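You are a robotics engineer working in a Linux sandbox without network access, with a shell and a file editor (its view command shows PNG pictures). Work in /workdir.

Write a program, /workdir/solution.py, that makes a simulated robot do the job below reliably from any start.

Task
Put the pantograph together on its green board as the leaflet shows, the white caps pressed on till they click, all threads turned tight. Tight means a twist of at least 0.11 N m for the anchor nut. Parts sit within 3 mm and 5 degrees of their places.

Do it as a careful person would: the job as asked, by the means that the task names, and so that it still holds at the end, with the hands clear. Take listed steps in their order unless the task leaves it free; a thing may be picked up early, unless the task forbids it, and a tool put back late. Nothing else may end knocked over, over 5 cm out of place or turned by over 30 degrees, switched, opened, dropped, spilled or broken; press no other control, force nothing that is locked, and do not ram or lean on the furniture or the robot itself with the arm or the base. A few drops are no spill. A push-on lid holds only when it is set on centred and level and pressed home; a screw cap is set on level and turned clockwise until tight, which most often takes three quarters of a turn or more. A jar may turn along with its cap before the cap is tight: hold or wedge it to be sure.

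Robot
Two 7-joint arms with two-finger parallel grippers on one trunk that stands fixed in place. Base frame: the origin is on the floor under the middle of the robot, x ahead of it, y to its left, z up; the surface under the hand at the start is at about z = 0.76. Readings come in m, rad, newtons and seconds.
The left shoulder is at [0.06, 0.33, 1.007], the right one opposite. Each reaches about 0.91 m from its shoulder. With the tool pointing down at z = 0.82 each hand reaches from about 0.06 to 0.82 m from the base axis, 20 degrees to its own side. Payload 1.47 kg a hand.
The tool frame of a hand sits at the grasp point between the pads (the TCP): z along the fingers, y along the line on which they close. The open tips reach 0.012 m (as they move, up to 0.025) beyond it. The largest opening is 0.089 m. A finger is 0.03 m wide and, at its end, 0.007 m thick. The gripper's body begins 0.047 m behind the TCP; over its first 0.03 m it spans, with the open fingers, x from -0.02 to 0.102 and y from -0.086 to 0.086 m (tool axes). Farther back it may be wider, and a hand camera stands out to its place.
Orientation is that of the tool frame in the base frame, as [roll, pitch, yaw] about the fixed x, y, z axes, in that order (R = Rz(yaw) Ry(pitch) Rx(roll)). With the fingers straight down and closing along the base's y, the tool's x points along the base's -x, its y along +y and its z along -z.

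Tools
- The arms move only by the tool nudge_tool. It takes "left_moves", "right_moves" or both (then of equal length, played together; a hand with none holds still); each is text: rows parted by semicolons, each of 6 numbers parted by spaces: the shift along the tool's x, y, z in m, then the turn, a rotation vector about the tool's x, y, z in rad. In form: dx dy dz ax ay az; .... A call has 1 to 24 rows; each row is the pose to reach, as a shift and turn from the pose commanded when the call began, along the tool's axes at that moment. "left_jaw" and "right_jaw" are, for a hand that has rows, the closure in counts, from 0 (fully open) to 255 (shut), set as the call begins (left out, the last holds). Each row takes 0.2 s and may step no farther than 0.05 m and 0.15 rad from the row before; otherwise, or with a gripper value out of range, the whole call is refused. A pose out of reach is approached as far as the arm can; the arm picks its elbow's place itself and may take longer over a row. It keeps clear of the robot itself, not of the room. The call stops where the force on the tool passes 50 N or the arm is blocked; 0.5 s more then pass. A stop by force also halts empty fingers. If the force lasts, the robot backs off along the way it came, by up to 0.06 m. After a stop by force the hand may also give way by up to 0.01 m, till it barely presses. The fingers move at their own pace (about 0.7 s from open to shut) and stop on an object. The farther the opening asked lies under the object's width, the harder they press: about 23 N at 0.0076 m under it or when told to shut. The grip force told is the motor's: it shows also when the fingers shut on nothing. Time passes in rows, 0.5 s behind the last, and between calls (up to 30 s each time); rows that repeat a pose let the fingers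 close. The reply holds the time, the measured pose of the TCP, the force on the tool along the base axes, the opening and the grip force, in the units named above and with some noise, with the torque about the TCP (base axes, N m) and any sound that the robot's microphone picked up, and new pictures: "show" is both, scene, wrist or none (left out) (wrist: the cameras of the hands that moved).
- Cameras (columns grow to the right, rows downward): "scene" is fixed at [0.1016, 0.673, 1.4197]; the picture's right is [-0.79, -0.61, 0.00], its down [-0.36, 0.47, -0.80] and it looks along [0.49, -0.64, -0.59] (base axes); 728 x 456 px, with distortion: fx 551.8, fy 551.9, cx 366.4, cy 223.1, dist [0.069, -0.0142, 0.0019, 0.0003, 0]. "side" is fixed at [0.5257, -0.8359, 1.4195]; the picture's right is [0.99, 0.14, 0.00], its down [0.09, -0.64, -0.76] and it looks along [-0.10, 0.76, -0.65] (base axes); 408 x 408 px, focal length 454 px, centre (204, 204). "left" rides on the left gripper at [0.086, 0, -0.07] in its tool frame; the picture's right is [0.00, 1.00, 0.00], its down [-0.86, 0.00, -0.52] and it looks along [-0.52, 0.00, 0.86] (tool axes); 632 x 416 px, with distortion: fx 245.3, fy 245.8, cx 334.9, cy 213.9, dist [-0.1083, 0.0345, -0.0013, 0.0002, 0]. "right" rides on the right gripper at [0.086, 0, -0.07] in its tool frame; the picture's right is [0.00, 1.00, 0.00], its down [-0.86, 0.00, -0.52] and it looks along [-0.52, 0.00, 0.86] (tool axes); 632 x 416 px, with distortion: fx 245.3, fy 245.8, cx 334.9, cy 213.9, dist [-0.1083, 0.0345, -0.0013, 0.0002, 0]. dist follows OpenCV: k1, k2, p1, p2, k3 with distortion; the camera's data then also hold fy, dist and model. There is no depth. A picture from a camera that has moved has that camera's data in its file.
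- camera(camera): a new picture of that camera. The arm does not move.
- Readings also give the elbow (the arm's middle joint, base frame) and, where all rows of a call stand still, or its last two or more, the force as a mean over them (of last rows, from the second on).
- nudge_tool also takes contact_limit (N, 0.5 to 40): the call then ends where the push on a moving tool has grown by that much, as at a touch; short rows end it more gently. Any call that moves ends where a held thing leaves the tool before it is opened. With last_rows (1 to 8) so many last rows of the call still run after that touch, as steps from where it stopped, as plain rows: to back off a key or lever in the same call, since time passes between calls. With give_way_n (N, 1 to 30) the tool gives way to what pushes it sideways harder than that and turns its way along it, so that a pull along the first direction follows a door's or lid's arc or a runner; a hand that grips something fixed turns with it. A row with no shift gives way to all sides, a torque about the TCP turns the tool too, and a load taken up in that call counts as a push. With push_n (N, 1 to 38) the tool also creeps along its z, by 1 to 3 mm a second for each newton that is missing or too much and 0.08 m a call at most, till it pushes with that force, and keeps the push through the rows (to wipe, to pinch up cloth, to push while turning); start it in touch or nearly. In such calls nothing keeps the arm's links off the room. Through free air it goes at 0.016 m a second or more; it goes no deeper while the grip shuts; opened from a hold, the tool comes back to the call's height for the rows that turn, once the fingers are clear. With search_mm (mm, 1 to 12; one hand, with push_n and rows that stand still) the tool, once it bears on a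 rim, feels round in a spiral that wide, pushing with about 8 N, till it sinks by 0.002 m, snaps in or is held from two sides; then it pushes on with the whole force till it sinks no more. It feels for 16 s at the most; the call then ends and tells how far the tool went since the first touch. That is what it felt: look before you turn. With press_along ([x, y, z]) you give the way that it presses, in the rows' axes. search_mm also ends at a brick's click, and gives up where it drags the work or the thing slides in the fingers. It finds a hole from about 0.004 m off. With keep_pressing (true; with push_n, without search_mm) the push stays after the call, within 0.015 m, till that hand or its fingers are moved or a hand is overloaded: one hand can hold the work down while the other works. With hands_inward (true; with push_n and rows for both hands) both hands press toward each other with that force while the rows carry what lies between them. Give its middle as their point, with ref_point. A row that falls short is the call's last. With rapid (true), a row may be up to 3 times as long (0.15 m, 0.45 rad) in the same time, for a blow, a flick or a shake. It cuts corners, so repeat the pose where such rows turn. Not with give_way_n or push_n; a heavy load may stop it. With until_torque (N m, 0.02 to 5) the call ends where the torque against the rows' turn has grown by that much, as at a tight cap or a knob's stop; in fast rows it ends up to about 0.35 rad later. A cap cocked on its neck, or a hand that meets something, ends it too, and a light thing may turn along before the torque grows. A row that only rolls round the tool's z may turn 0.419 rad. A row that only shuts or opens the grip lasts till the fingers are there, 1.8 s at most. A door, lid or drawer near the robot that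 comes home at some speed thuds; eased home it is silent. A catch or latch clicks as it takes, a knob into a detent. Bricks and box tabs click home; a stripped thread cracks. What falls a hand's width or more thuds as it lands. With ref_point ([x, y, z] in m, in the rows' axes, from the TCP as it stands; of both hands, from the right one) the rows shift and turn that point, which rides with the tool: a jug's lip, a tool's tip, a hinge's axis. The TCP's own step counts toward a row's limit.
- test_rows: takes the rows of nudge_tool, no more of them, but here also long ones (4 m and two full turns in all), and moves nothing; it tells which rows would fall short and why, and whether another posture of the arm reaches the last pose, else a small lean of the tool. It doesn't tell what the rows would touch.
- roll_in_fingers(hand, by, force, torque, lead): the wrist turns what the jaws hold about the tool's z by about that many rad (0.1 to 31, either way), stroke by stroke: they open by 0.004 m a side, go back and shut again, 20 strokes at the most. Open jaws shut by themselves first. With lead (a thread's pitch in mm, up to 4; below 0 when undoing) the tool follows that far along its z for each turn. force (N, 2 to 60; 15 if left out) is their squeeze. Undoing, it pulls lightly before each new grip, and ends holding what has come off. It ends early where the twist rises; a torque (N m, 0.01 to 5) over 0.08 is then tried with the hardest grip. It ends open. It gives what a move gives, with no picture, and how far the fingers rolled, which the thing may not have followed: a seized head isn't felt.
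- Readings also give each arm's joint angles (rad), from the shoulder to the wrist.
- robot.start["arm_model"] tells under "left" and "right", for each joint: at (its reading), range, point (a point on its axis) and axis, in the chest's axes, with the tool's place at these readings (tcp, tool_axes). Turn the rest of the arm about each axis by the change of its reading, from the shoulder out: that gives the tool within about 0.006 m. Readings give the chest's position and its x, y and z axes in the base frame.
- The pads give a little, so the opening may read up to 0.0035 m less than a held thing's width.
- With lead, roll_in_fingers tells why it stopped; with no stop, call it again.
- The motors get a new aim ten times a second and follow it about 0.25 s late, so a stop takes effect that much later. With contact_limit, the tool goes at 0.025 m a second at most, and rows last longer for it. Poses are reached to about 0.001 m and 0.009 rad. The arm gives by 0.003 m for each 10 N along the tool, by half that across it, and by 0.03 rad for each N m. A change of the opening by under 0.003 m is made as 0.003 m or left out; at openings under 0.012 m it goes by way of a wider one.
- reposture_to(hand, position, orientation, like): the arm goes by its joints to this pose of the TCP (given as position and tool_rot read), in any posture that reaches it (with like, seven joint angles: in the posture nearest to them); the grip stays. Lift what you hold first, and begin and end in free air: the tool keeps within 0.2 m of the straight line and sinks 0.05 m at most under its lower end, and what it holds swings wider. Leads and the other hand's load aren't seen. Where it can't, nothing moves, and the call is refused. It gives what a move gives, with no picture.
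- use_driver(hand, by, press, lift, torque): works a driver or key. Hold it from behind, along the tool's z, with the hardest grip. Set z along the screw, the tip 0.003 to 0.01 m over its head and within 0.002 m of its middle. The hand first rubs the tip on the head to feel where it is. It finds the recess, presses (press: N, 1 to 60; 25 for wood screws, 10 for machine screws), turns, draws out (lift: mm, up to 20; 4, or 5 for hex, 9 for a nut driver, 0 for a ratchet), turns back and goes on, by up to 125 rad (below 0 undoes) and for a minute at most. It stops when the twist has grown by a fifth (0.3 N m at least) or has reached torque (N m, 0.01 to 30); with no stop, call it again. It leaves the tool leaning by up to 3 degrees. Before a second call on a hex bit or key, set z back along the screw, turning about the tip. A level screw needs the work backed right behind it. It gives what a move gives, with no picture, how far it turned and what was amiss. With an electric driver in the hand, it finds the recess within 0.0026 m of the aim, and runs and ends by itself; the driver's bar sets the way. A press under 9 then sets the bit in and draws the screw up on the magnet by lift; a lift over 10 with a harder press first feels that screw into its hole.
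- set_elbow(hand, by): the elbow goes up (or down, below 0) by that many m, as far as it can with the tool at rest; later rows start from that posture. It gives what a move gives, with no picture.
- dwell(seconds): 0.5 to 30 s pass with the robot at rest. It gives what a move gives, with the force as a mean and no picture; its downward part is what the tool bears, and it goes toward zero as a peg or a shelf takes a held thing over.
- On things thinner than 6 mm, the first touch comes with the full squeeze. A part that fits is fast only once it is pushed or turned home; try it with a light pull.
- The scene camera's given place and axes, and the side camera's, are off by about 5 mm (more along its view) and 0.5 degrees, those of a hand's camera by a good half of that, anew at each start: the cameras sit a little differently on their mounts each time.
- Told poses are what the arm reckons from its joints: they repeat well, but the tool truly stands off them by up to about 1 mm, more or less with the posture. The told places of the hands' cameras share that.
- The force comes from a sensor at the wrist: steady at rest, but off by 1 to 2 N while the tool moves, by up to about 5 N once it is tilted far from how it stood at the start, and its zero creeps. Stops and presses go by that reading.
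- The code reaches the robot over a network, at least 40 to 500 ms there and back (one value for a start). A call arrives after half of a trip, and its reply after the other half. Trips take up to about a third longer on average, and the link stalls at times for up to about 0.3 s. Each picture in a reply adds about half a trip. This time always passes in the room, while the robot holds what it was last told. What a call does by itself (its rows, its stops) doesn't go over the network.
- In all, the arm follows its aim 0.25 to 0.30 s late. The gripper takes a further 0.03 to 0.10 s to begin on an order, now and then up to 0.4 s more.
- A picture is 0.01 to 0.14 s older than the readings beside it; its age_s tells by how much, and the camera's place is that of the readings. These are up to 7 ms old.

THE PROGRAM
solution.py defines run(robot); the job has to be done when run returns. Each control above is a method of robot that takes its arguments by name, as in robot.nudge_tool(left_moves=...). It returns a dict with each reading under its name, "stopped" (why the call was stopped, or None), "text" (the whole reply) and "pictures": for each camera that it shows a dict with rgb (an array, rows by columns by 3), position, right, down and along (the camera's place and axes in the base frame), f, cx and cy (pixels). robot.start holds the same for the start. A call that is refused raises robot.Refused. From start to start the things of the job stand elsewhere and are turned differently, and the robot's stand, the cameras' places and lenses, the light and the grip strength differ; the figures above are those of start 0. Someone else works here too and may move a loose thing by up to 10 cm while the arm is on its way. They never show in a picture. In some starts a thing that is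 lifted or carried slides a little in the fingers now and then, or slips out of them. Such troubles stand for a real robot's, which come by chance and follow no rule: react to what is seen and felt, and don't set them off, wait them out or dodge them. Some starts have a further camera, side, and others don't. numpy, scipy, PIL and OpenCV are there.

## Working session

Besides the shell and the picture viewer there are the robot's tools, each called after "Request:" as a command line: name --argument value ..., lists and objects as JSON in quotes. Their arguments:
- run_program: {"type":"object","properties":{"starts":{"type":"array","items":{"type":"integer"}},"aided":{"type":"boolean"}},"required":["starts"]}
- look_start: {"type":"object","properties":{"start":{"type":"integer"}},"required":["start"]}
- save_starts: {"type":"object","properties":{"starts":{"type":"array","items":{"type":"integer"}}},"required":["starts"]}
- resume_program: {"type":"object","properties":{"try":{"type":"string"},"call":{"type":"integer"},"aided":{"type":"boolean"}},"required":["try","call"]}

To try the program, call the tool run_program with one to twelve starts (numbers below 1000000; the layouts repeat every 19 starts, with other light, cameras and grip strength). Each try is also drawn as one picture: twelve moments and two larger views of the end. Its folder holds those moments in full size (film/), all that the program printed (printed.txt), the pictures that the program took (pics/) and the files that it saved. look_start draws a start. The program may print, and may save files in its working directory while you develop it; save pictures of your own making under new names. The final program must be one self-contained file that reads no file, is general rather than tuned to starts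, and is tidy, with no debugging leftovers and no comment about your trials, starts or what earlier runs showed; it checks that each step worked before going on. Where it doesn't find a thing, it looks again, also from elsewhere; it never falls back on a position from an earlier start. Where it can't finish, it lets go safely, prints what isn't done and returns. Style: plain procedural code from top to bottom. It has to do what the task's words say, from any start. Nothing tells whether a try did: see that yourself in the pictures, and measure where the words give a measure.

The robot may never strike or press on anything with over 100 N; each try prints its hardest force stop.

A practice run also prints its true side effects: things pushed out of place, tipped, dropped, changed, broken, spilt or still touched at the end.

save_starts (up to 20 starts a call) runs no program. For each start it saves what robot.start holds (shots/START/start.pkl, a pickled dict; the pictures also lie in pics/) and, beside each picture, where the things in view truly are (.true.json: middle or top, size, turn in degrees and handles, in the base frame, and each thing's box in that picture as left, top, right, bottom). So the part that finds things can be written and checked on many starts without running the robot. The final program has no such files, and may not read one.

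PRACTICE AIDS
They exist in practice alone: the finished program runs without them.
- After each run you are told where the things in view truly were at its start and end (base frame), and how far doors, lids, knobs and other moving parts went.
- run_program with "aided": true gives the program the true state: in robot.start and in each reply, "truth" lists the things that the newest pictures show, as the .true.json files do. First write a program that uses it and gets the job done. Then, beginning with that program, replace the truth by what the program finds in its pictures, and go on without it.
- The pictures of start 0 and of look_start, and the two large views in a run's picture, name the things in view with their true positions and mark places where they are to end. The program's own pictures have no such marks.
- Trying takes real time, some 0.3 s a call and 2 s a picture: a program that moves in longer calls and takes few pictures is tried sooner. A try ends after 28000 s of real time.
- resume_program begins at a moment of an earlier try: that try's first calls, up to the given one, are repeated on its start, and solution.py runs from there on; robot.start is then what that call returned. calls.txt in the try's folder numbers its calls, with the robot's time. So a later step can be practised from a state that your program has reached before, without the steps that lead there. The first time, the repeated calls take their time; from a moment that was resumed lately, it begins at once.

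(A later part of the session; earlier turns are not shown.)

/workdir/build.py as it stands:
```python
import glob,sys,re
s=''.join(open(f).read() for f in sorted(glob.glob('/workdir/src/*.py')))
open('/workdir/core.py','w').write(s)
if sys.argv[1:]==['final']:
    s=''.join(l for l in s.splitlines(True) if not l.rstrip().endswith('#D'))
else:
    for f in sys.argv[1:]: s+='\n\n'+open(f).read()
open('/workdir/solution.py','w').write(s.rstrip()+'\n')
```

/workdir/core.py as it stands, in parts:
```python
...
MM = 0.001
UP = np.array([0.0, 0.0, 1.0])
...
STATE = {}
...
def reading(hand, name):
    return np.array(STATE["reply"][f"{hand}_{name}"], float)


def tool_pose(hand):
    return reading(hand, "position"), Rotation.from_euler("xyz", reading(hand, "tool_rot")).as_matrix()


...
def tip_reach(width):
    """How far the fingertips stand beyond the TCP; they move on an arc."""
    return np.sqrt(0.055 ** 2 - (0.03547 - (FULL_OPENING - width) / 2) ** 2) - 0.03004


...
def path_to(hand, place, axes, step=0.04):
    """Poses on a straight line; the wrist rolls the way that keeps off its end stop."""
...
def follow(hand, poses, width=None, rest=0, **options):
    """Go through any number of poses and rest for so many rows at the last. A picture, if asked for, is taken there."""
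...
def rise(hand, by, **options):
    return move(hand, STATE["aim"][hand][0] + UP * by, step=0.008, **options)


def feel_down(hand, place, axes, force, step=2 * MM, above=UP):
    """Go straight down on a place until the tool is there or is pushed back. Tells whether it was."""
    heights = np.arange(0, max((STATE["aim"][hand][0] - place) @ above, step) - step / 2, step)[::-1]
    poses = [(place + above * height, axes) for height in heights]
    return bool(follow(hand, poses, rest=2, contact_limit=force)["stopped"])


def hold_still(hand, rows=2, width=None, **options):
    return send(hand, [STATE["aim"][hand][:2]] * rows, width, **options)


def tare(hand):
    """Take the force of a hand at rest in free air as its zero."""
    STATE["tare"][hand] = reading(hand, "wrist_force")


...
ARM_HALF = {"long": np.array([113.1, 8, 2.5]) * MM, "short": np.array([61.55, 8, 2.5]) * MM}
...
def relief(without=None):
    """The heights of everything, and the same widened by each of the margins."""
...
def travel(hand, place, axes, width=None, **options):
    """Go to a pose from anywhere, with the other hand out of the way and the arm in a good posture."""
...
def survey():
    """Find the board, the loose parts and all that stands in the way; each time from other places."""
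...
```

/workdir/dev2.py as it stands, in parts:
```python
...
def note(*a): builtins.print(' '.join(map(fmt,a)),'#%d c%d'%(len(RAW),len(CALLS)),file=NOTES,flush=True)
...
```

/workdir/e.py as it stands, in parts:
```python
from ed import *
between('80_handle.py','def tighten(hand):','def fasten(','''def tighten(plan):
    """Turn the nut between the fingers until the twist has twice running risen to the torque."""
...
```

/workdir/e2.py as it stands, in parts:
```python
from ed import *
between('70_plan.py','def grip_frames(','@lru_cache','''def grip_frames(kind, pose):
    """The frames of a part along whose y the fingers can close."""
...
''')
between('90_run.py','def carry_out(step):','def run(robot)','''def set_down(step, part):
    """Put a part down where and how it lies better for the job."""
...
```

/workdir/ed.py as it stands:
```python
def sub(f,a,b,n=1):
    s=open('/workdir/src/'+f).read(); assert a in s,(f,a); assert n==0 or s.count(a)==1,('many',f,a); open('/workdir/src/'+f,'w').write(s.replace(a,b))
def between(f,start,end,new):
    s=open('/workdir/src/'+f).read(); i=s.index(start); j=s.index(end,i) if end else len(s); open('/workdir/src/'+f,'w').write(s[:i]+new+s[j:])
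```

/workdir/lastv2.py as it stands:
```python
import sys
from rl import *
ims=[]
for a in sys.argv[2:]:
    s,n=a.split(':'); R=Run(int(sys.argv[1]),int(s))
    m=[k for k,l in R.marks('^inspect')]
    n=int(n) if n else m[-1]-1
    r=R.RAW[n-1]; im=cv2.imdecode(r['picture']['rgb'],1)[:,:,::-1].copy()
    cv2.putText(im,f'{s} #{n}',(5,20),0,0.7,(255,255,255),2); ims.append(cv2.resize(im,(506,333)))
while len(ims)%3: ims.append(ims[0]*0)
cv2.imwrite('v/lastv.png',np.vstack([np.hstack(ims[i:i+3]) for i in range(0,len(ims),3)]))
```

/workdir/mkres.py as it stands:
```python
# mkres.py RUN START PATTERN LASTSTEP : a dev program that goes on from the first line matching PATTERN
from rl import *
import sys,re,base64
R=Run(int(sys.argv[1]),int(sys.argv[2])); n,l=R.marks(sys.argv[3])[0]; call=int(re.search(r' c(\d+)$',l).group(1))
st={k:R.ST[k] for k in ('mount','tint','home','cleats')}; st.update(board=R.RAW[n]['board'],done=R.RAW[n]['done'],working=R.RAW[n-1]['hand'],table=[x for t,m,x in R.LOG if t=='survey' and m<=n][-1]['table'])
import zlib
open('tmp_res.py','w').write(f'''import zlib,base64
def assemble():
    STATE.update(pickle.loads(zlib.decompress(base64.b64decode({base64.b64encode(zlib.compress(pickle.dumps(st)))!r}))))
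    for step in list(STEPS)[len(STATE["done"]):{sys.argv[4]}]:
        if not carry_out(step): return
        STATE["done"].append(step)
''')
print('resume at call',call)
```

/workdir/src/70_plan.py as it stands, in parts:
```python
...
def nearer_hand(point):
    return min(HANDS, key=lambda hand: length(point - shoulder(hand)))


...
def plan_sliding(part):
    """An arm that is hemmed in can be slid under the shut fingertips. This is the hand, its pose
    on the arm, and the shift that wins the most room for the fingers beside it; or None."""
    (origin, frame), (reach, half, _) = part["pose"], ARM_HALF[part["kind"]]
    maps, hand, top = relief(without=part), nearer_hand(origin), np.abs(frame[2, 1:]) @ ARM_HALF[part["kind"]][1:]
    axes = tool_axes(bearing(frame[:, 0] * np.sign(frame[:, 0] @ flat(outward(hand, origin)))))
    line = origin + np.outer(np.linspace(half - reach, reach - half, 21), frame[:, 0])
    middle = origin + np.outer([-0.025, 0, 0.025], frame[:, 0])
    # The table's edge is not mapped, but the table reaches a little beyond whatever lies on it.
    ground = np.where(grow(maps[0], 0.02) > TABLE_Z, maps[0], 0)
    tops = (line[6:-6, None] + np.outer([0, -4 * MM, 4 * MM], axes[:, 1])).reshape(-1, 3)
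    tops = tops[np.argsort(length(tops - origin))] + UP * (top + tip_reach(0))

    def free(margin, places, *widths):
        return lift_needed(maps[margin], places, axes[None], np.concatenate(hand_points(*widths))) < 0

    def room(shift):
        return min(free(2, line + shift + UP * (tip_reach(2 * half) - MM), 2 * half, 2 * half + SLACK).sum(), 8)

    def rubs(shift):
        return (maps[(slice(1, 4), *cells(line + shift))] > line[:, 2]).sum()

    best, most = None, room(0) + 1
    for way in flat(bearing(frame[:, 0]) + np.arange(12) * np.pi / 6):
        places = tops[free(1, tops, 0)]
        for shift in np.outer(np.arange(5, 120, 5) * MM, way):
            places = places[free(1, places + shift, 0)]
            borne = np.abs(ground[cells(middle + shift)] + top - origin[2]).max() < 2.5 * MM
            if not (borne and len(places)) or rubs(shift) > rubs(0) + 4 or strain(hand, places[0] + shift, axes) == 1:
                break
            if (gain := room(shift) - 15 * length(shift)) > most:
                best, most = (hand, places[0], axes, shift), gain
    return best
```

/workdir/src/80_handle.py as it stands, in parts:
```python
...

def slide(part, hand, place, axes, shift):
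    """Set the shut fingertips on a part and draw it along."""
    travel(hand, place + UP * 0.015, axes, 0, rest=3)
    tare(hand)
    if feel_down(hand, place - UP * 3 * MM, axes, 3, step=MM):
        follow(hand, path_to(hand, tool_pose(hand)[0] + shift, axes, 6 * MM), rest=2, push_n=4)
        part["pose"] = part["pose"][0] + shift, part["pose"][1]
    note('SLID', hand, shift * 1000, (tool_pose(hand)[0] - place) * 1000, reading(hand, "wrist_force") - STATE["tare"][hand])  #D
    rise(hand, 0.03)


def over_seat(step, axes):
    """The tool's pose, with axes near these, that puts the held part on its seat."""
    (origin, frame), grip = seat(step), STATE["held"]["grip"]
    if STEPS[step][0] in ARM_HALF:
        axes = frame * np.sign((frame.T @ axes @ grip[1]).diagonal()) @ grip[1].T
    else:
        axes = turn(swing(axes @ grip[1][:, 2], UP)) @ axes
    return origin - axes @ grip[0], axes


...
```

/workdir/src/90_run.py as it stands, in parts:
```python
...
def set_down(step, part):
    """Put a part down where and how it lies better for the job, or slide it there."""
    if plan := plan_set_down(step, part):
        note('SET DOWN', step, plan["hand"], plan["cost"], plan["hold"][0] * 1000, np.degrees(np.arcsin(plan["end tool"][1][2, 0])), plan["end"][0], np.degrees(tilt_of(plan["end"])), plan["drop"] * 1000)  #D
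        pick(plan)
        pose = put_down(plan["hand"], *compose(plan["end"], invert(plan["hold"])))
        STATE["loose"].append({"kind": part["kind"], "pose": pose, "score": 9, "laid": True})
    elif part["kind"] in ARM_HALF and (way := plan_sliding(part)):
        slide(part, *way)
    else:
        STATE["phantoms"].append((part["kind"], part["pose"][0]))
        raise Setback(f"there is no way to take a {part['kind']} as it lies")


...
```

```bash
cd /workdir && python3 - <<'E'
from ed import *
between('80_handle.py','def slide','def over_seat','''def slide(hand, place, axes, shift):
    """Set the shut fingertips on a part and draw it along. They slip, so it has to be looked for afterwards."""
    travel(hand, place + UP * 0.015, axes, 0, rest=3)
    tare(hand)
    if feel_down(hand, place - UP * 3 * MM, axes, 3, step=MM):
        hold_still(hand, 5, push_n=8)
        follow(hand, path_to(hand, tool_pose(hand)[0] + shift, axes, 6 * MM), rest=2, push_n=8)
    note('SLID', hand, shift * 1000, (tool_pose(hand)[0] - place) * 1000, reading(hand, "wrist_force") - STATE["tare"][hand])  #D
    rise(hand, 0.03)


''')
sub('90_run.py','''        slide(part, *way)
''','''        slide(*way)
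        survey()
''')
E
python3 mkres.py 49 222 'no way to take' 8 && python3 build.py dev2.py tmp_res.py
```

```text
resume at call 358
```

Request:
resume_program --try "049_start222" --call 358 --aided true

```text
start 222: the program ran to its end; ended at 3264 s after 437 calls; force stops 0; side effects: none; picture: runs/051_start222/film.png
truly, at the start (base frame, m): setting board middle [0.661, 0.071, 0.778], turned -86.0 degrees; pivot foot middle [0.763, -0.175, 0.782], turned 14.0 degrees; pivot foot middle [0.55, -0.195, 0.782], turned 122.0 degrees; pivot foot middle [0.678, -0.294, 0.782], turned -15.0 degrees; tracer foot middle [0.809, -0.162, 0.782], turned -108.0 degrees; long arm middle [0.677, 0.441, 0.776], turned -3.0 degrees; long arm middle [0.674, 0.391, 0.776], turned -3.0 degrees; short arm middle [0.671, 0.341, 0.776], turned -3.0 degrees; short arm middle [0.669, 0.291, 0.776], turned -3.0 degrees; lead holder middle [0.528, -0.145, 0.767], turned -16.0 degrees; ring weight middle [0.63, -0.134, 0.771], turned -73.0 degrees; pivot cap middle [0.757, -0.262, 0.772], turned -72.0 degrees; pivot cap middle [0.641, -0.2, 0.772], turned -18.0 degrees; pivot cap middle [0.541, -0.259, 0.772], turned 163.0 degrees; pivot cap middle [0.633, -0.242, 0.772], turned 96.0 degrees; anchor nut middle [0.717, -0.202, 0.772], turned -131.0 degrees
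truly, at the end (base frame, m): setting board middle [0.661, 0.071, 0.778], turned -86.0 degrees; pivot foot middle [0.744, 0.078, 0.783], turned 43.0 degrees; pivot foot middle [0.669, 0.007, 0.783], turned 138.0 degrees; pivot foot middle [0.659, 0.136, 0.783], turned 33.0 degrees; tracer foot middle [0.584, 0.065, 0.783], turned -106.0 degrees; long arm middle [0.659, 0.136, 0.783], turned -35.0 degrees; long arm middle [0.67, 0.007, 0.789], turned 44.0 degrees; short arm middle [0.627, 0.036, 0.783], turned -35.0 degrees; short arm middle [0.653, 0.162, 0.778], turned -33.0 degrees; lead holder middle [0.528, -0.145, 0.767], turned -16.0 degrees; ring weight middle [0.63, -0.134, 0.771], turned -73.0 degrees; pivot cap middle [0.757, -0.262, 0.772], turned -72.0 degrees; pivot cap middle [0.641, -0.2, 0.772], turned -18.0 degrees; pivot cap middle [0.541, -0.259, 0.772], turned 163.0 degrees; pivot cap middle [0.633, -0.242, 0.772], turned 96.0 degrees; anchor nut middle [0.717, -0.202, 0.772], turned -131.0 degrees
Not done: arm 4, cap left, cap top, cap right, cap tracer, nut, holder, ring.
cpu 283 wall 970 sim 3263.8 pictures 320 calls 437
```

```bash
cd /workdir && grep -v "blobs\|found\|^   board" runs/051_start222/notes.txt | cut -c1-150 | head -50
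```

```text
survey board 0.82 [0.661 0.071 0.772] #16 c17
  arm short [0.654 0.162 0.781] 0.54 0.73 0.12 #16 c17
inspect short 0.73 [0.653 0.162 0.778] 34.54 [0.17 0.17 0.17] #19 c21
SLID left [22.4 11.1 0.0] [21.2 9.6 -13.1] [-8.4 0.1 10.0] #19 c25
survey board 0.85 [0.661 0.071 0.772] #35 c45
  arm short [0.654 0.163 0.781] 0.53 0.74 0.11 #35 c45
inspect short 0.79 [0.653 0.162 0.778] 34.96 [0.17 0.17 0.17] #38 c49
SLID left [22.4 11.1 0.0] [0.0 -0.1 -3.0] [-0.2 0.1 0.4] #38 c51
survey board 0.83 [0.661 0.071 0.772] #54 c71
  arm short [0.653 0.161 0.779] 0.53 0.73 0.26 #54 c71
inspect short 0.78 [0.654 0.161 0.778] 34.29 [0.17 0.17 0.17] #57 c75
SLID left [11.1 16.7 0.0] [-0.0 0.3 -3.1] [0.1 0.1 0.1] #57 c77
survey board 0.86 [0.661 0.071 0.772] #73 c97
  arm short [0.653 0.163 0.781] 0.54 0.75 0.10 #73 c97
inspect short 0.78 [0.653 0.161 0.778] 34.45 [0.17 0.17 0.17] #76 c101
SLID left [22.4 11.1 0.0] [0.2 -0.3 -2.9] [0.1 0.0 0.0] #76 c103
survey board 0.85 [0.661 0.071 0.772] #92 c123
  arm short [0.653 0.161 0.779] 0.52 0.73 0.26 #92 c123
inspect short 0.77 [0.653 0.162 0.778] 34.48 [0.17 0.17 0.17] #95 c127
SLID left [11.1 16.7 0.0] [-0.1 0.2 -3.2] [-0.1 -0.3 0.1] #95 c129
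survey board 0.82 [0.661 0.071 0.772] #111 c151
  arm short [0.654 0.162 0.781] 0.53 0.72 0.13 #111 c151
inspect short 0.79 [0.653 0.161 0.778] 34.87 [0.17 0.17 0.17] #114 c155
SLID left [22.4 11.1 0.0] [-0.0 0.4 -2.6] [-0.2 -0.2 -0.3] #114 c157
survey board 0.86 [0.661 0.071 0.772] #130 c175
  arm short [0.654 0.162 0.78] 0.53 0.74 0.11 #130 c175
inspect short 0.78 [0.654 0.161 0.778] 34.80 [0.17 0.17 0.17] #133 c179
SLID left [22.4 11.1 0.0] [0.4 0.6 -3.0] [0.0 -0.4 -0.2] #133 c181
survey board 0.83 [0.661 0.071 0.772] #149 c203
  arm short [0.653 0.161 0.779] 0.52 0.70 0.25 #149 c203
inspect short 0.76 [0.654 0.161 0.778] 33.88 [0.17 0.17 0.17] #152 c207
SLID left [22.4 11.1 0.0] [0.7 0.0 -2.6] [0.1 -0.3 0.0] #152 c209
survey board 0.84 [0.661 0.071 0.772] #168 c227
  arm short [0.654 0.162 0.781] 0.54 0.75 0.11 #168 c227
inspect short 0.78 [0.653 0.162 0.778] 35.34 [0.17 0.17 0.17] #171 c231
SLID left [22.4 11.1 0.0] [0.3 0.5 -2.7] [0.0 0.0 -0.2] #171 c233
survey board 0.81 [0.661 0.071 0.772] #187 c255
  arm short [0.653 0.161 0.779] 0.51 0.71 0.26 #187 c255
inspect short 0.77 [0.653 0.161 0.778] 34.58 [0.17 0.17 0.17] #190 c259
SLID left [11.1 16.6 0.0] [-0.1 -0.1 -3.0] [-0.3 0.1 0.1] #190 c261
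survey board 0.82 [0.661 0.071 0.772] #206 c279
  arm short [0.653 0.161 0.779] 0.54 0.72 0.24 #206 c279
inspect short 0.79 [0.653 0.162 0.778] 34.56 [0.17 0.17 0.17] #209 c283
SLID left [22.4 11.1 0.0] [0.2 0.6 -3.5] [0.1 0.1 0.7] #209 c285
survey board 0.83 [0.661 0.071 0.772] #225 c307
  arm short [0.654 0.162 0.781] 0.53 0.73 0.11 #225 c307
inspect short 0.80 [0.654 0.161 0.778] 35.03 [0.17 0.17 0.17] #228 c311
SLID left [22.4 11.2 0.0] [-0.1 0.2 -3.0] [0.1 0.0 0.0] #228 c313
survey board 0.85 [0.661 0.071 0.772] #244 c331
  arm short [0.653 0.162 0.779] 0.52 0.71 0.24 #244 c331
```

```bash
cd /workdir && python3 - <<'E'
from ed import *
sub('70_plan.py','''    (origin, frame), (reach, half, _) = part["pose"], ARM_HALF[part["kind"]]
    maps, hand, top = relief(without=part), nearer_hand(origin), np.abs(frame[2, 1:]) @ ARM_HALF[part["kind"]][1:]
''','''    (origin, frame), (reach, half, thick) = part["pose"], ARM_HALF[part["kind"]]
    maps, hand = relief(without=part), nearer_hand(origin)
''')
sub('70_plan.py','UP * (top + tip_reach(0))','UP * (thick + tip_reach(0))')
sub('70_plan.py','+ top - origin[2]','+ thick - origin[2]')
sub('70_plan.py','An arm that is hemmed in','An arm that lies flat and hemmed in')
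E
python3 mkres.py 49 220 'no way to take' 7 && python3 build.py dev2.py tmp_res.py
```

```text
resume at call 279
```

Request:
resume_program --try "049_start220" --call 279 --aided true

```text
start 220: the program ran to its end; ended at 1272 s after 80 calls; force stops 0; side effects: none; picture: runs/052_start220/film.png
truly, at the start (base frame, m): setting board middle [0.518, -0.022, 0.778], turned -88.0 degrees; pivot foot middle [0.568, -0.401, 0.782], turned -158.0 degrees; pivot foot middle [0.478, -0.21, 0.779], turned -54.0 degrees; pivot foot middle [0.616, -0.316, 0.782], turned -105.0 degrees; tracer foot middle [0.45, -0.434, 0.778], turned -115.0 degrees; long arm middle [0.516, 0.351, 0.776], turned 0.0 degrees; long arm middle [0.516, 0.301, 0.776], turned 0.0 degrees; short arm middle [0.516, 0.251, 0.776], turned 0.0 degrees; short arm middle [0.516, 0.201, 0.776], turned 0.0 degrees; lead holder middle [0.405, -0.386, 0.773], turned -143.0 degrees; ring weight middle [0.477, -0.357, 0.771], turned -80.0 degrees; pivot cap middle [0.41, -0.252, 0.772], turned -45.0 degrees; pivot cap middle [0.64, -0.426, 0.77], turned -70.0 degrees; pivot cap middle [0.376, -0.327, 0.769], turned -87.0 degrees; pivot cap middle [0.483, -0.292, 0.772], turned 2.0 degrees; anchor nut middle [0.519, -0.415, 0.772], turned 148.0 degrees
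truly, at the end (base frame, m): setting board middle [0.517, -0.022, 0.778], turned -88.0 degrees; pivot foot middle [0.6, -0.018, 0.783], turned 3.0 degrees; pivot foot middle [0.523, -0.086, 0.783], turned -26.0 degrees; pivot foot middle [0.518, 0.043, 0.783], turned -63.0 degrees; tracer foot middle [0.44, -0.025, 0.783], turned 22.0 degrees; long arm middle [0.518, 0.043, 0.783], turned -37.0 degrees; long arm middle [0.522, -0.087, 0.789], turned 42.0 degrees; short arm middle [0.481, -0.055, 0.783], turned -37.0 degrees; short arm middle [0.516, 0.199, 0.776], turned -3.0 degrees; lead holder middle [0.405, -0.386, 0.773], turned -143.0 degrees; ring weight middle [0.477, -0.357, 0.771], turned -80.0 degrees; pivot cap middle [0.41, -0.252, 0.772], turned -45.0 degrees; pivot cap middle [0.64, -0.426, 0.77], turned -70.0 degrees; pivot cap middle [0.376, -0.327, 0.769], turned -87.0 degrees; pivot cap middle [0.483, -0.292, 0.772], turned 2.0 degrees; anchor nut middle [0.519, -0.415, 0.772], turned 148.0 degrees
Not done: arm 4, cap left, cap top, cap right, cap tracer, nut, holder, ring.
cpu 39 wall 153 sim 1272.4 pictures 50 calls 80
```

```bash
cd /workdir && grep "SLID\|inspect\|SET\|PLAN\|^!!\|check" runs/052_start220/notes.txt | cut -c1-150 | head -30
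```

```text
inspect long 0.72 [0.509 0.157 0.763] 0.62 [0.17 0.17 0.17] #19 c26
SLID left [-109.8 6.0 0.0] [-105.3 4.7 -0.7] [4.6 0.6 8.1] #19 c30
inspect long 0.75 [0.461 0.155 0.763] 0.80 [0.16 0.16 0.17] #38 c53
SET DOWN arm 3 left 5.92 [105.0 0.0 23.0] 0.00 [0.532 0.092 0.774] 0.00 0.09 #38 c53
inspect long 0.83 [0.532 0.092 0.775] 0.65 [0.17 0.17 0.17] #43 c65
PLAN arm 3 left 0.64 [-30.0 0.0 23.0] -0.02 41.33 0.00 1228.50 #43 c65
check arm 3 [[-0.6 -0.6 -0.2] [-0.9 -0.2 0.2]] 1.61 0.79 0.82 #50 c78
!! Not done: arm 4, cap left, cap top, cap right, cap tracer, nut, holder, ring. #50 c80
!! cpu 39 wall 153 sim 1272.40 pictures 50 calls 80 #50 c80
```

```bash
cd /workdir && python3 unused.py; python3 build.py dev2.py tmp_drop.py
```

```text
unused run
  no doc run
2079 lines; longest [(119, 525), (119, 1171), (119, 1197), (120, 295), (120, 767), (120, 1342), (120, 1357), (124, 1854)]
{'done', 'phantoms', 'clicked', 'table', 'tint', 'reply', 'setbacks', 'arm', 'shunned', 'aim', 'home', 'robot', 'mount', 'working', 'surveys', 'loose', 'tare', 'held', 'cleats', 'views', 'board'}
```

Request:
run_program --starts '[224,225,226,227,228,229,230,231]' --aided true

```text
start 224: the program ran to its end; ended at 2070 s after 668 calls; force stops 0; side effects: none; picture: runs/053_start224/film.png
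truly, at the start (base frame, m): setting board middle [0.514, 0.076, 0.778], turned -87.0 degrees; pivot foot middle [0.596, -0.304, 0.782], turned -70.0 degrees; pivot foot middle [0.673, -0.149, 0.778], turned 13.0 degrees; pivot foot middle [0.552, -0.252, 0.782], turned -30.0 degrees; tracer foot middle [0.402, -0.255, 0.782], turned -57.0 degrees; long arm middle [0.514, 0.449, 0.776], turned -3.0 degrees; long arm middle [0.512, 0.399, 0.776], turned -3.0 degrees; short arm middle [0.51, 0.349, 0.776], turned -3.0 degrees; short arm middle [0.507, 0.299, 0.776], turned -3.0 degrees; lead holder middle [0.5, -0.294, 0.773], turned 145.0 degrees; ring weight middle [0.401, -0.315, 0.771], turned -159.0 degrees; pivot cap middle [0.575, -0.176, 0.772], turned 26.0 degrees; pivot cap middle [0.413, -0.111, 0.769], turned -80.0 degrees; pivot cap middle [0.415, -0.2, 0.772], turned -58.0 degrees; pivot cap middle [0.659, -0.204, 0.772], turned -141.0 degrees; anchor nut middle [0.468, -0.185, 0.772], turned -147.0 degrees
truly, at the end (base frame, m): setting board middle [0.511, 0.077, 0.778], turned -86.0 degrees; pivot foot middle [0.593, 0.083, 0.783], turned -38.0 degrees; pivot foot middle [0.519, 0.013, 0.783], turned 58.0 degrees; pivot foot middle [0.514, 0.149, 0.778], turned -40.0 degrees; tracer foot middle [0.434, 0.072, 0.783], turned -29.0 degrees; long arm middle [0.512, 0.446, 0.776], turned -4.0 degrees; long arm middle [0.507, 0.272, 0.768], turned -8.0 degrees; short arm middle [0.51, 0.349, 0.776], turned -3.0 degrees; short arm middle [0.506, 0.289, 0.774], turned -4.0 degrees; lead holder middle [0.5, -0.294, 0.773], turned 145.0 degrees; ring weight middle [0.401, -0.315, 0.771], turned -159.0 degrees; pivot cap middle [0.575, -0.176, 0.772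], turned 26.0 degrees; pivot cap middle [0.413, -0.111, 0.769], turned -80.0 degrees; pivot cap middle [0.415, -0.2, 0.772], turned -58.0 degrees; pivot cap middle [0.659, -0.204, 0.772], turned -141.0 degrees; anchor nut middle [0.468, -0.185, 0.772], turned -147.0 degrees
gave up arm 1

start 225: the program ran to its end; ended at 1555 s after 427 calls; force stops 0; side effects: none; picture: runs/053_start225/film.png
truly, at the start (base frame, m): setting board middle [0.61, 0.067, 0.778], turned -87.0 degrees; pivot foot middle [0.753, -0.169, 0.782], turned -80.0 degrees; pivot foot middle [0.728, -0.255, 0.782], turned -126.0 degrees; pivot foot middle [0.567, -0.333, 0.776], turned -34.0 degrees; tracer foot middle [0.504, -0.237, 0.782], turned 153.0 degrees; long arm middle [0.615, 0.451, 0.776], turned 5.0 degrees; long arm middle [0.619, 0.401, 0.776], turned 5.0 degrees; short arm middle [0.623, 0.351, 0.776], turned 5.0 degrees; short arm middle [0.627, 0.302, 0.776], turned 5.0 degrees; lead holder middle [0.543, -0.286, 0.773], turned 47.0 degrees; ring weight middle [0.671, -0.147, 0.771], turned -85.0 degrees; pivot cap middle [0.753, -0.216, 0.772], turned 81.0 degrees; pivot cap middle [0.668, -0.188, 0.772], turned 57.0 degrees; pivot cap middle [0.739, -0.331, 0.766], turned 47.0 degrees; pivot cap middle [0.579, -0.148, 0.772], turned 138.0 degrees; anchor nut middle [0.515, -0.194, 0.772], turned 101.0 degrees
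truly, at the end (base frame, m): setting board middle [0.61, 0.067, 0.778], turned -87.0 degrees; pivot foot middle [0.61, 0.133, 0.783], turned -48.0 degrees; pivot foot middle [0.693, 0.072, 0.783], turned -79.0 degrees; pivot foot middle [0.617, 0.003, 0.783], turned 38.0 degrees; tracer foot middle [0.533, 0.064, 0.783], turned 154.0 degrees; long arm middle [0.61, 0.133, 0.783], turned -36.0 degrees; long arm middle [0.617, 0.004, 0.789], turned 42.0 degrees; short arm middle [0.572, 0.099, 0.788], turned -138.0 degrees; short arm middle [0.575, 0.034, 0.783], turned -36.0 degrees; lead holder middle [0.543, -0.286, 0.773], turned 47.0 degrees; ring weight middle [0.671, -0.147, 0.771], turned -85.0 degrees; pivot cap middle [0.753, -0.216, 0.772], turned 81.0 degrees; pivot cap middle [0.668, -0.188, 0.772], turned 57.0 degrees; pivot cap middle [0.739, -0.331, 0.766], turned 47.0 degrees; pivot cap middle [0.579, -0.148, 0.772], turned 138.0 degrees; anchor nut middle [0.515, -0.194, 0.772], turned 101.0 degrees

start 226: the program ran to its end; ended at 1452 s after 400 calls; force stops 0; side effects: none; picture: runs/053_start226/film.png
truly, at the start (base frame, m): setting board middle [0.516, -0.024, 0.778], turned -88.0 degrees; pivot foot middle [0.672, -0.238, 0.776], turned -109.0 degrees; pivot foot middle [0.412, -0.349, 0.782], turned 175.0 degrees; pivot foot middle [0.65, -0.287, 0.782], turned 130.0 degrees; tracer foot middle [0.463, -0.262, 0.782], turned 45.0 degrees; long arm middle [0.518, 0.345, 0.776], turned -5.0 degrees; long arm middle [0.514, 0.295, 0.776], turned -5.0 degrees; short arm middle [0.51, 0.246, 0.776], turned -5.0 degrees; short arm middle [0.506, 0.196, 0.776], turned -5.0 degrees; lead holder middle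 [0.457, -0.198, 0.767], turned -66.0 degrees; ring weight middle [0.516, -0.297, 0.771], turned -173.0 degrees; pivot cap middle [0.411, -0.239, 0.772], turned -173.0 degrees; pivot cap middle [0.377, -0.284, 0.766], turned -176.0 degrees; pivot cap middle [0.587, -0.346, 0.772], turned 18.0 degrees; pivot cap middle [0.614, -0.235, 0.772], turned -28.0 degrees; anchor nut middle [0.527, -0.237, 0.772], turned -5.0 degrees
truly, at the end (base frame, m): setting board middle [0.516, -0.024, 0.778], turned -88.0 degrees; pivot foot middle [0.522, -0.089, 0.783], turned -95.0 degrees; pivot foot middle [0.6, -0.021, 0.783], turned -133.0 degrees; pivot foot middle [0.517, 0.041, 0.783], turned 175.0 degrees; tracer foot middle [0.44, -0.027, 0.783], turned 82.0 degrees; long arm middle [0.518, 0.04, 0.783], turned -37.0 degrees; long arm middle [0.522, -0.089, 0.789], turned 41.0 degrees; short arm middle [0.481, -0.058, 0.783], turned -36.0 degrees; short arm middle [0.479, 0.007, 0.788], turned 41.0 degrees; lead holder middle [0.457, -0.198, 0.767], turned -66.0 degrees; ring weight middle [0.516, -0.297, 0.771], turned -173.0 degrees; pivot cap middle [0.411, -0.239, 0.772], turned -173.0 degrees; pivot cap middle [0.377, -0.284, 0.766], turned -176.0 degrees; pivot cap middle [0.567, -0.264, 0.772], turned 24.0 degrees; pivot cap middle [0.614, -0.235, 0.772], turned -28.0 degrees; anchor nut middle [0.527, -0.237, 0.772], turned -5.0 degrees

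start 227: the program ran to its end; ended at 1440 s after 386 calls; force stops 0; side effects: none; picture: runs/053_start227/film.png
truly, at the start (base frame, m): setting board middle [0.648, -0.033, 0.778], turned 85.0 degrees; pivot foot middle [0.714, -0.401, 0.782], turned -154.0 degrees; pivot foot middle [0.528, -0.416, 0.782], turned 129.0 degrees; pivot foot middle [0.611, -0.361, 0.782], turned 56.0 degrees; tracer foot middle [0.667, -0.369, 0.782], turned 107.0 degrees; long arm middle [0.632, 0.356, 0.776], turned -1.0 degrees; long arm middle [0.631, 0.306, 0.776], turned -1.0 degrees; short arm middle [0.631, 0.256, 0.776], turned -1.0 degrees; short arm middle [0.63, 0.206, 0.776], turned -1.0 degrees; lead holder middle [0.718, -0.325, 0.773], turned 176.0 degrees; ring weight middle [0.497, -0.317, 0.771], turned -80.0 degrees; pivot cap middle [0.603, -0.267, 0.772], turned -179.0 degrees; pivot cap middle [0.628, -0.321, 0.772], turned 22.0 degrees; pivot cap middle [0.506, -0.24, 0.772], turned 139.0 degrees; pivot cap middle [0.737, -0.231, 0.772], turned 125.0 degrees; anchor nut middle [0.477, -0.392, 0.766], turned -176.0 degrees
truly, at the end (base frame, m): setting board middle [0.648, -0.033, 0.778], turned 85.0 degrees; pivot foot middle [0.565, -0.027, 0.783], turned -114.0 degrees; pivot foot middle [0.64, -0.098, 0.783], turned 157.0 degrees; pivot foot middle [0.65, 0.032, 0.783], turned 58.0 degrees; tracer foot middle [0.725, -0.04, 0.783], turned -100.0 degrees; long arm middle [0.64, -0.098, 0.783], turned -44.0 degrees; long arm middle [0.65, 0.031, 0.789], turned -145.0 degrees; short arm middle [0.688, -0.004, 0.783], turned -43.0 degrees; short arm middle [0.683, -0.069, 0.788], turned 35.0 degrees; lead holder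 middle [0.718, -0.325, 0.773], turned 176.0 degrees; ring weight middle [0.497, -0.317, 0.771], turned -80.0 degrees; pivot cap middle [0.603, -0.267, 0.772], turned -179.0 degrees; pivot cap middle [0.628, -0.321, 0.772], turned 22.0 degrees; pivot cap middle [0.506, -0.24, 0.772], turned 139.0 degrees; pivot cap middle [0.737, -0.231, 0.772], turned 125.0 degrees; anchor nut middle [0.477, -0.392, 0.766], turned -176.0 degrees

start 228: the program ran to its end; ended at 1191 s after 334 calls; force stops 0; side effects: none; picture: runs/053_start228/film.png
truly, at the start (base frame, m): setting board middle [0.588, -0.025, 0.778], turned -91.0 degrees; pivot foot middle [0.654, -0.432, 0.778], turned 52.0 degrees; pivot foot middle [0.555, -0.394, 0.782], turned -88.0 degrees; pivot foot middle [0.563, -0.325, 0.782], turned 91.0 degrees; tracer foot middle [0.695, -0.282, 0.782], turned 74.0 degrees; long arm middle [0.579, 0.363, 0.776], turned -2.0 degrees; long arm middle [0.577, 0.313, 0.776], turned -2.0 degrees; short arm middle [0.576, 0.263, 0.776], turned -2.0 degrees; short arm middle [0.575, 0.213, 0.776], turned -2.0 degrees; lead holder middle [0.624, -0.274, 0.773], turned 8.0 degrees; ring weight middle [0.596, -0.377, 0.771], turned 175.0 degrees; pivot cap middle [0.592, -0.213, 0.77], turned 93.0 degrees; pivot cap middle [0.448, -0.304, 0.772], turned 22.0 degrees; pivot cap middle [0.535, -0.261, 0.772], turned 90.0 degrees; pivot cap middle [0.484, -0.347, 0.772], turned 88.0 degrees; anchor nut middle [0.54, -0.209, 0.77], turned -1.0 degrees
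truly, at the end (base frame, m): setting board middle [0.588, -0.025, 0.778], turned -91.0 degrees; pivot foot middle [0.593, 0.039, 0.783], turned 97.0 degrees; pivot foot middle [0.59, -0.091, 0.783], turned 114.0 degrees; tracer foot middle [0.511, -0.024, 0.783], turned 106.0 degrees; long arm middle [0.593, 0.039, 0.783], turned -40.0 degrees; long arm middle [0.59, -0.091, 0.789], turned 38.0 degrees; short arm middle [0.55, -0.057, 0.783], turned -40.0 degrees; short arm middle [0.552, 0.007, 0.788], turned 38.0 degrees; lead holder middle [0.616, -0.275, 0.773], turned 8.0 degrees; ring weight middle [0.596, -0.377, 0.771], turned 175.0 degrees; pivot cap middle [0.592, -0.213, 0.77], turned 93.0 degrees; pivot cap middle [0.448, -0.304, 0.772], turned 22.0 degrees; pivot cap middle [0.535, -0.261, 0.772], turned 90.0 degrees; pivot cap middle [0.484, -0.347, 0.772], turned 88.0 degrees; anchor nut middle [0.54, -0.209, 0.77], turned -1.0 degrees; parts board middle [0.575, -0.32, 0.773], turned -90.0 degrees

start 229: the program ran to its end; ended at 1274 s after 322 calls; force stops 0; side effects: none; picture: runs/053_start229/film.png
truly, at the start (base frame, m): setting board middle [0.581, -0.076, 0.778], turned -90.0 degrees; pivot foot middle [0.636, -0.338, 0.782], turned 151.0 degrees; pivot foot middle [0.459, -0.443, 0.782], turned -30.0 degrees; pivot foot middle [0.542, -0.439, 0.782], turned 18.0 degrees; tracer foot middle [0.68, -0.412, 0.782], turned 171.0 degrees; long arm middle [0.569, 0.308, 0.776], turned 3.0 degrees; long arm middle [0.572, 0.258, 0.776], turned 3.0 degrees; short arm middle [0.574, 0.208, 0.776], turned 3.0 degrees; short arm middle [0.576, 0.158, 0.776], turned 3.0 degrees; lead holder middle [0.433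, -0.317, 0.771], turned -82.0 degrees; ring weight middle [0.584, -0.293, 0.771], turned -168.0 degrees; pivot cap middle [0.511, -0.328, 0.772], turned 162.0 degrees; pivot cap middle [0.581, -0.482, 0.766], turned -101.0 degrees; pivot cap middle [0.705, -0.31, 0.772], turned -30.0 degrees; pivot cap middle [0.458, -0.264, 0.77], turned -145.0 degrees; anchor nut middle [0.58, -0.401, 0.772], turned 179.0 degrees
truly, at the end (base frame, m): setting board middle [0.528, -0.049, 0.778], turned -89.0 degrees; pivot foot middle [0.611, -0.047, 0.783], turned 176.0 degrees; pivot foot middle [0.529, 0.016, 0.783], turned 13.0 degrees; pivot foot middle [0.532, -0.113, 0.783], turned 67.0 degrees; tracer foot middle [0.451, -0.05, 0.783], turned -153.0 degrees; long arm middle [0.532, -0.113, 0.789], turned 40.0 degrees; long arm middle [0.529, 0.016, 0.783], turned -38.0 degrees; short arm middle [0.49, -0.017, 0.788], turned 40.0 degrees; short arm middle [0.491, -0.082, 0.783], turned -38.0 degrees; lead holder middle [0.433, -0.317, 0.771], turned -82.0 degrees; ring weight middle [0.584, -0.293, 0.771], turned -168.0 degrees; pivot cap middle [0.511, -0.328, 0.772], turned 162.0 degrees; pivot cap middle [0.581, -0.482, 0.766], turned -101.0 degrees; pivot cap middle [0.705, -0.31, 0.772], turned -30.0 degrees; pivot cap middle [0.458, -0.264, 0.77], turned -146.0 degrees; anchor nut middle [0.58, -0.401, 0.772], turned 179.0 degrees

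start 230: the program ran to its end; ended at 1489 s after 406 calls; force stops 0; side effects: none; picture: runs/053_start230/film.png
truly, at the start (base frame, m): setting board middle [0.495, -0.027, 0.778], turned -88.0 degrees; pivot foot middle [0.461, -0.225, 0.782], turned 120.0 degrees; pivot foot middle [0.508, -0.228, 0.782], turned 116.0 degrees; pivot foot middle [0.525, -0.287, 0.782], turned 57.0 degrees; tracer foot middle [0.608, -0.251, 0.782], turned 149.0 degrees; long arm middle [0.531, 0.351, 0.776], turned -2.0 degrees; long arm middle [0.529, 0.301, 0.776], turned -2.0 degrees; short arm middle [0.527, 0.251, 0.776], turned -2.0 degrees; short arm middle [0.525, 0.201, 0.776], turned -2.0 degrees; lead holder middle [0.64, -0.412, 0.773], turned -109.0 degrees; ring weight middle [0.562, -0.355, 0.771], turned -84.0 degrees; pivot cap middle [0.42, -0.433, 0.766], turned 158.0 degrees; pivot cap middle [0.405, -0.29, 0.772], turned 93.0 degrees; pivot cap middle [0.568, -0.416, 0.772], turned 12.0 degrees; pivot cap middle [0.412, -0.235, 0.772], turned -155.0 degrees; anchor nut middle [0.444, -0.389, 0.772], turned -128.0 degrees
truly, at the end (base frame, m): setting board middle [0.495, -0.027, 0.778], turned -88.0 degrees; pivot foot middle [0.5, -0.092, 0.783], turned 132.0 degrees; pivot foot middle [0.578, -0.025, 0.783], turned 129.0 degrees; pivot foot middle [0.497, 0.038, 0.783], turned 101.0 degrees; tracer foot middle [0.418, -0.029, 0.783], turned -174.0 degrees; long arm middle [0.497, 0.038, 0.783], turned -38.0 degrees; long arm middle [0.5, -0.092, 0.789], turned 40.0 degrees; short arm middle [0.483, 0.15, 0.762], turned 10.0 degrees; short arm middle [0.459, -0.06, 0.783], turned -37.0 degrees; lead holder middle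 [0.64, -0.412, 0.773], turned -109.0 degrees; ring weight middle [0.562, -0.355, 0.771], turned -84.0 degrees; pivot cap middle [0.42, -0.433, 0.766], turned 158.0 degrees; pivot cap middle [0.405, -0.29, 0.772], turned 93.0 degrees; pivot cap middle [0.568, -0.416, 0.772], turned 12.0 degrees; pivot cap middle [0.412, -0.235, 0.772], turned -155.0 degrees; anchor nut middle [0.444, -0.389, 0.772], turned -128.0 degrees
gave up arm 4

start 231: the program ran to its end; ended at 1290 s after 350 calls; force stops 0; side effects: none; picture: runs/053_start231/film.png
truly, at the start (base frame, m): setting board middle [0.58, -0.08, 0.778], turned -90.0 degrees; pivot foot middle [0.597, -0.483, 0.776], turned 166.0 degrees; pivot foot middle [0.519, -0.484, 0.776], turned -126.0 degrees; pivot foot middle [0.429, -0.352, 0.779], turned -94.0 degrees; tracer foot middle [0.567, -0.328, 0.782], turned 115.0 degrees; long arm middle [0.57, 0.301, 0.776], turned 4.0 degrees; long arm middle [0.574, 0.251, 0.776], turned 4.0 degrees; short arm middle [0.578, 0.202, 0.776], turned 4.0 degrees; short arm middle [0.582, 0.152, 0.776], turned 4.0 degrees; lead holder middle [0.584, -0.376, 0.773], turned 63.0 degrees; ring weight middle [0.678, -0.437, 0.771], turned 112.0 degrees; pivot cap middle [0.652, -0.312, 0.772], turned 112.0 degrees; pivot cap middle [0.441, -0.438, 0.772], turned -138.0 degrees; pivot cap middle [0.459, -0.29, 0.772], turned 120.0 degrees; pivot cap middle [0.533, -0.403, 0.772], turned -13.0 degrees; anchor nut middle [0.529, -0.263, 0.769], turned -119.0 degrees
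truly, at the end (base frame, m): setting board middle [0.58, -0.08, 0.778], turned -90.0 degrees; pivot foot middle [0.583, -0.015, 0.783], turned -152.0 degrees; pivot foot middle [0.583, -0.146, 0.783], turned -91.0 degrees; pivot foot middle [0.663, -0.081, 0.783], turned -129.0 degrees; tracer foot middle [0.503, -0.08, 0.783], turned 138.0 degrees; long arm middle [0.583, -0.146, 0.789], turned 39.0 degrees; long arm middle [0.583, -0.016, 0.783], turned -39.0 degrees; short arm middle [0.543, -0.113, 0.783], turned -40.0 degrees; short arm middle [0.544, -0.048, 0.788], turned 39.0 degrees; lead holder middle [0.587, -0.369, 0.773], turned 63.0 degrees; ring weight middle [0.678, -0.437, 0.771], turned 112.0 degrees; pivot cap middle [0.652, -0.312, 0.772], turned 112.0 degrees; pivot cap middle [0.441, -0.438, 0.772], turned -138.0 degrees; pivot cap middle [0.459, -0.29, 0.772], turned 120.0 degrees; pivot cap middle [0.533, -0.403, 0.772], turned -13.0 degrees; anchor nut middle [0.529, -0.263, 0.769], turned -119.0 degrees
```

```bash
cd /workdir; for s in 224 230; do echo "== $s"; sed -n '/DROP/,$p' runs/053_start$s/notes.txt | grep "DROP\|^!!\|SET DOWN\|SLID\|^PLAN\|^inspect\|^check"  | cut -c1-120 | tail -22; done; grep -m3 -A3 "gripped long" runs/053_start224/notes.txt | cut -c1-120 | tail -8; python3 lastv2.py 53 224:106 224: 230:
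```

```text
== 224
DROP arm 1 7 16 [542.2 282.8 846.8] #159 c232
!! arm 1: a part slipped out of the left hand #159 c233
check arm 1 [[-1.2 -0.6 -4.1] [-0.4 0.6 0.9]] 1.37 0.13 0.00 #178 c255
inspect long 0.92 [0.514 0.449 0.777] 0.18 [0.17 0.17 0.17] #181 c258
PLAN arm 1 left 0.24 [-29.9 0.0 24.6] -5.04 -35.86 0.00 1030.90 #181 c258
!! arm 1: the long would not go on #200 c335
check arm 1 [[-1.1 0.6 -4.5] [-0.4 1.8 1.4]] 3.55 0.13 0.00 #219 c362
inspect long 0.93 [0.514 0.448 0.777] 0.33 [0.17 0.17 0.17] #222 c365
PLAN arm 1 left 0.24 [-29.9 0.0 24.6] -5.07 -35.57 0.00 1314.50 #222 c365
!! arm 1: the long would not go on #241 c440
check arm 1 [[-0.4 -0.3 -0.8] [-0.2 0.0 -0.4]] 2.06 0.10 0.00 #260 c467
inspect long 0.92 [0.513 0.448 0.777] 0.52 [0.17 0.17 0.17] #263 c473
PLAN arm 1 left 0.23 [-29.9 0.0 24.6] -5.03 -35.37 0.00 1598.10 #263 c473
!! arm 1: the long would not go on #282 c549
check arm 1 [[-1.1 0.8 -4.9] [-0.5 1.9 1.8]] 2.06 0.13 0.00 #301 c576
inspect long 0.92 [0.513 0.447 0.777] 0.58 [0.17 0.17 0.17] #304 c579
PLAN arm 1 left 0.24 [-29.9 0.0 24.6] -5.06 -35.34 0.00 1876.40 #304 c579
!! arm 1: the long would not go on #323 c660
!! GAVE UP arm 1 #323 c666
!! Not done: arm 1, arm 2, arm 3, arm 4, cap left, cap top, cap right, cap tracer, nut, holder, ring. #323 c668
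!! cpu 281 wall 1448 sim 2069.60 pictures 323 calls 668 #323 c668
== 230
inspect short 0.78 [0.526 0.252 0.777] 0.51 [0.17 0.17 0.17] #177 c261
PLAN arm 4 left 0.06 [0.0 0.0 19.5] 0.08 40.68 0.00 938.40 #177 c261
DROP arm 4 8 15 [489.1 118.1 849.3] #179 c266
!! arm 4: a part slipped out of the left hand #179 c267
check arm 4 [[-0.4 -0.7 1.8] [-1.0 0.1 1.7]] 0.52 0.16 0.02 #198 c290
inspect short 0.57 [0.482 0.15 0.763] 1.53 [0.17 0.17 0.17] #201 c293
!! arm 4: there is no way to take a short as it lies #201 c293
check arm 4 [[-0.4 -0.7 1.5] [-0.8 -0.3 2.0]] 0.61 0.16 0.02 #220 c318
inspect short 0.60 [0.483 0.15 0.763] 1.85 [0.17 0.17 0.17] #223 c321
!! arm 4: there is no way to take a short as it lies #223 c321
check arm 4 [[-0.4 -0.5 -1.5] [-0.8 -0.1 1.6]] 2.91 0.17 0.02 #242 c344
inspect short 0.62 [0.482 0.15 0.763] 0.76 [0.17 0.17 0.17] #245 c347
!! arm 4: there is no way to take a short as it lies #245 c347
check arm 4 [[-0.5 -0.5 1.7] [-0.8 -0.1 1.5]] 0.93 0.16 0.02 #264 c371
inspect short 0.59 [0.482 0.15 0.763] 2.08 [0.17 0.17 0.17] #267 c375
!! arm 4: there is no way to take a short as it lies #267 c375
check arm 4 [[-0.6 -0.6 2.0] [-1.1 -0.0 2.5]] 0.90 0.16 0.02 #286 c399
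inspect short 0.58 [0.482 0.15 0.763] 1.49 [0.17 0.17 0.17] #289 c403
!! arm 4: there is no way to take a short as it lies #289 c403
!! GAVE UP arm 4 #289 c404
!! Not done: arm 4, cap left, cap top, cap right, cap tracer, nut, holder, ring. #289 c406
!! cpu 202 wall 1006 sim 1488.80 pictures 289 calls 406 #289 c406
   board 0.64 [0.0 -0.0 0.2] [-0.6 -0.6 -0.1] #184 c263
   in hand [0.4 0.1 -0.4] [-0.1 1.8 -2.4] 0.92 #184 c263
   board 0.64 [-0.0 -0.0 -0.1] [-0.3 0.3 0.1] #185 c264
--
gripped long [-0.9 0.0 0.1] 0.90 16.00 28.2 #224 c368
   board 0.65 [-0.2 -0.2 0.2] [-0.6 -1.0 -0.4] #225 c370
   in hand [0.4 0.1 -0.3] [-0.0 1.4 -1.6] 0.92 #225 c370
   board 0.66 [0.1 -0.0 0.1] [0.4 0.4 -0.7] #226 c371
```

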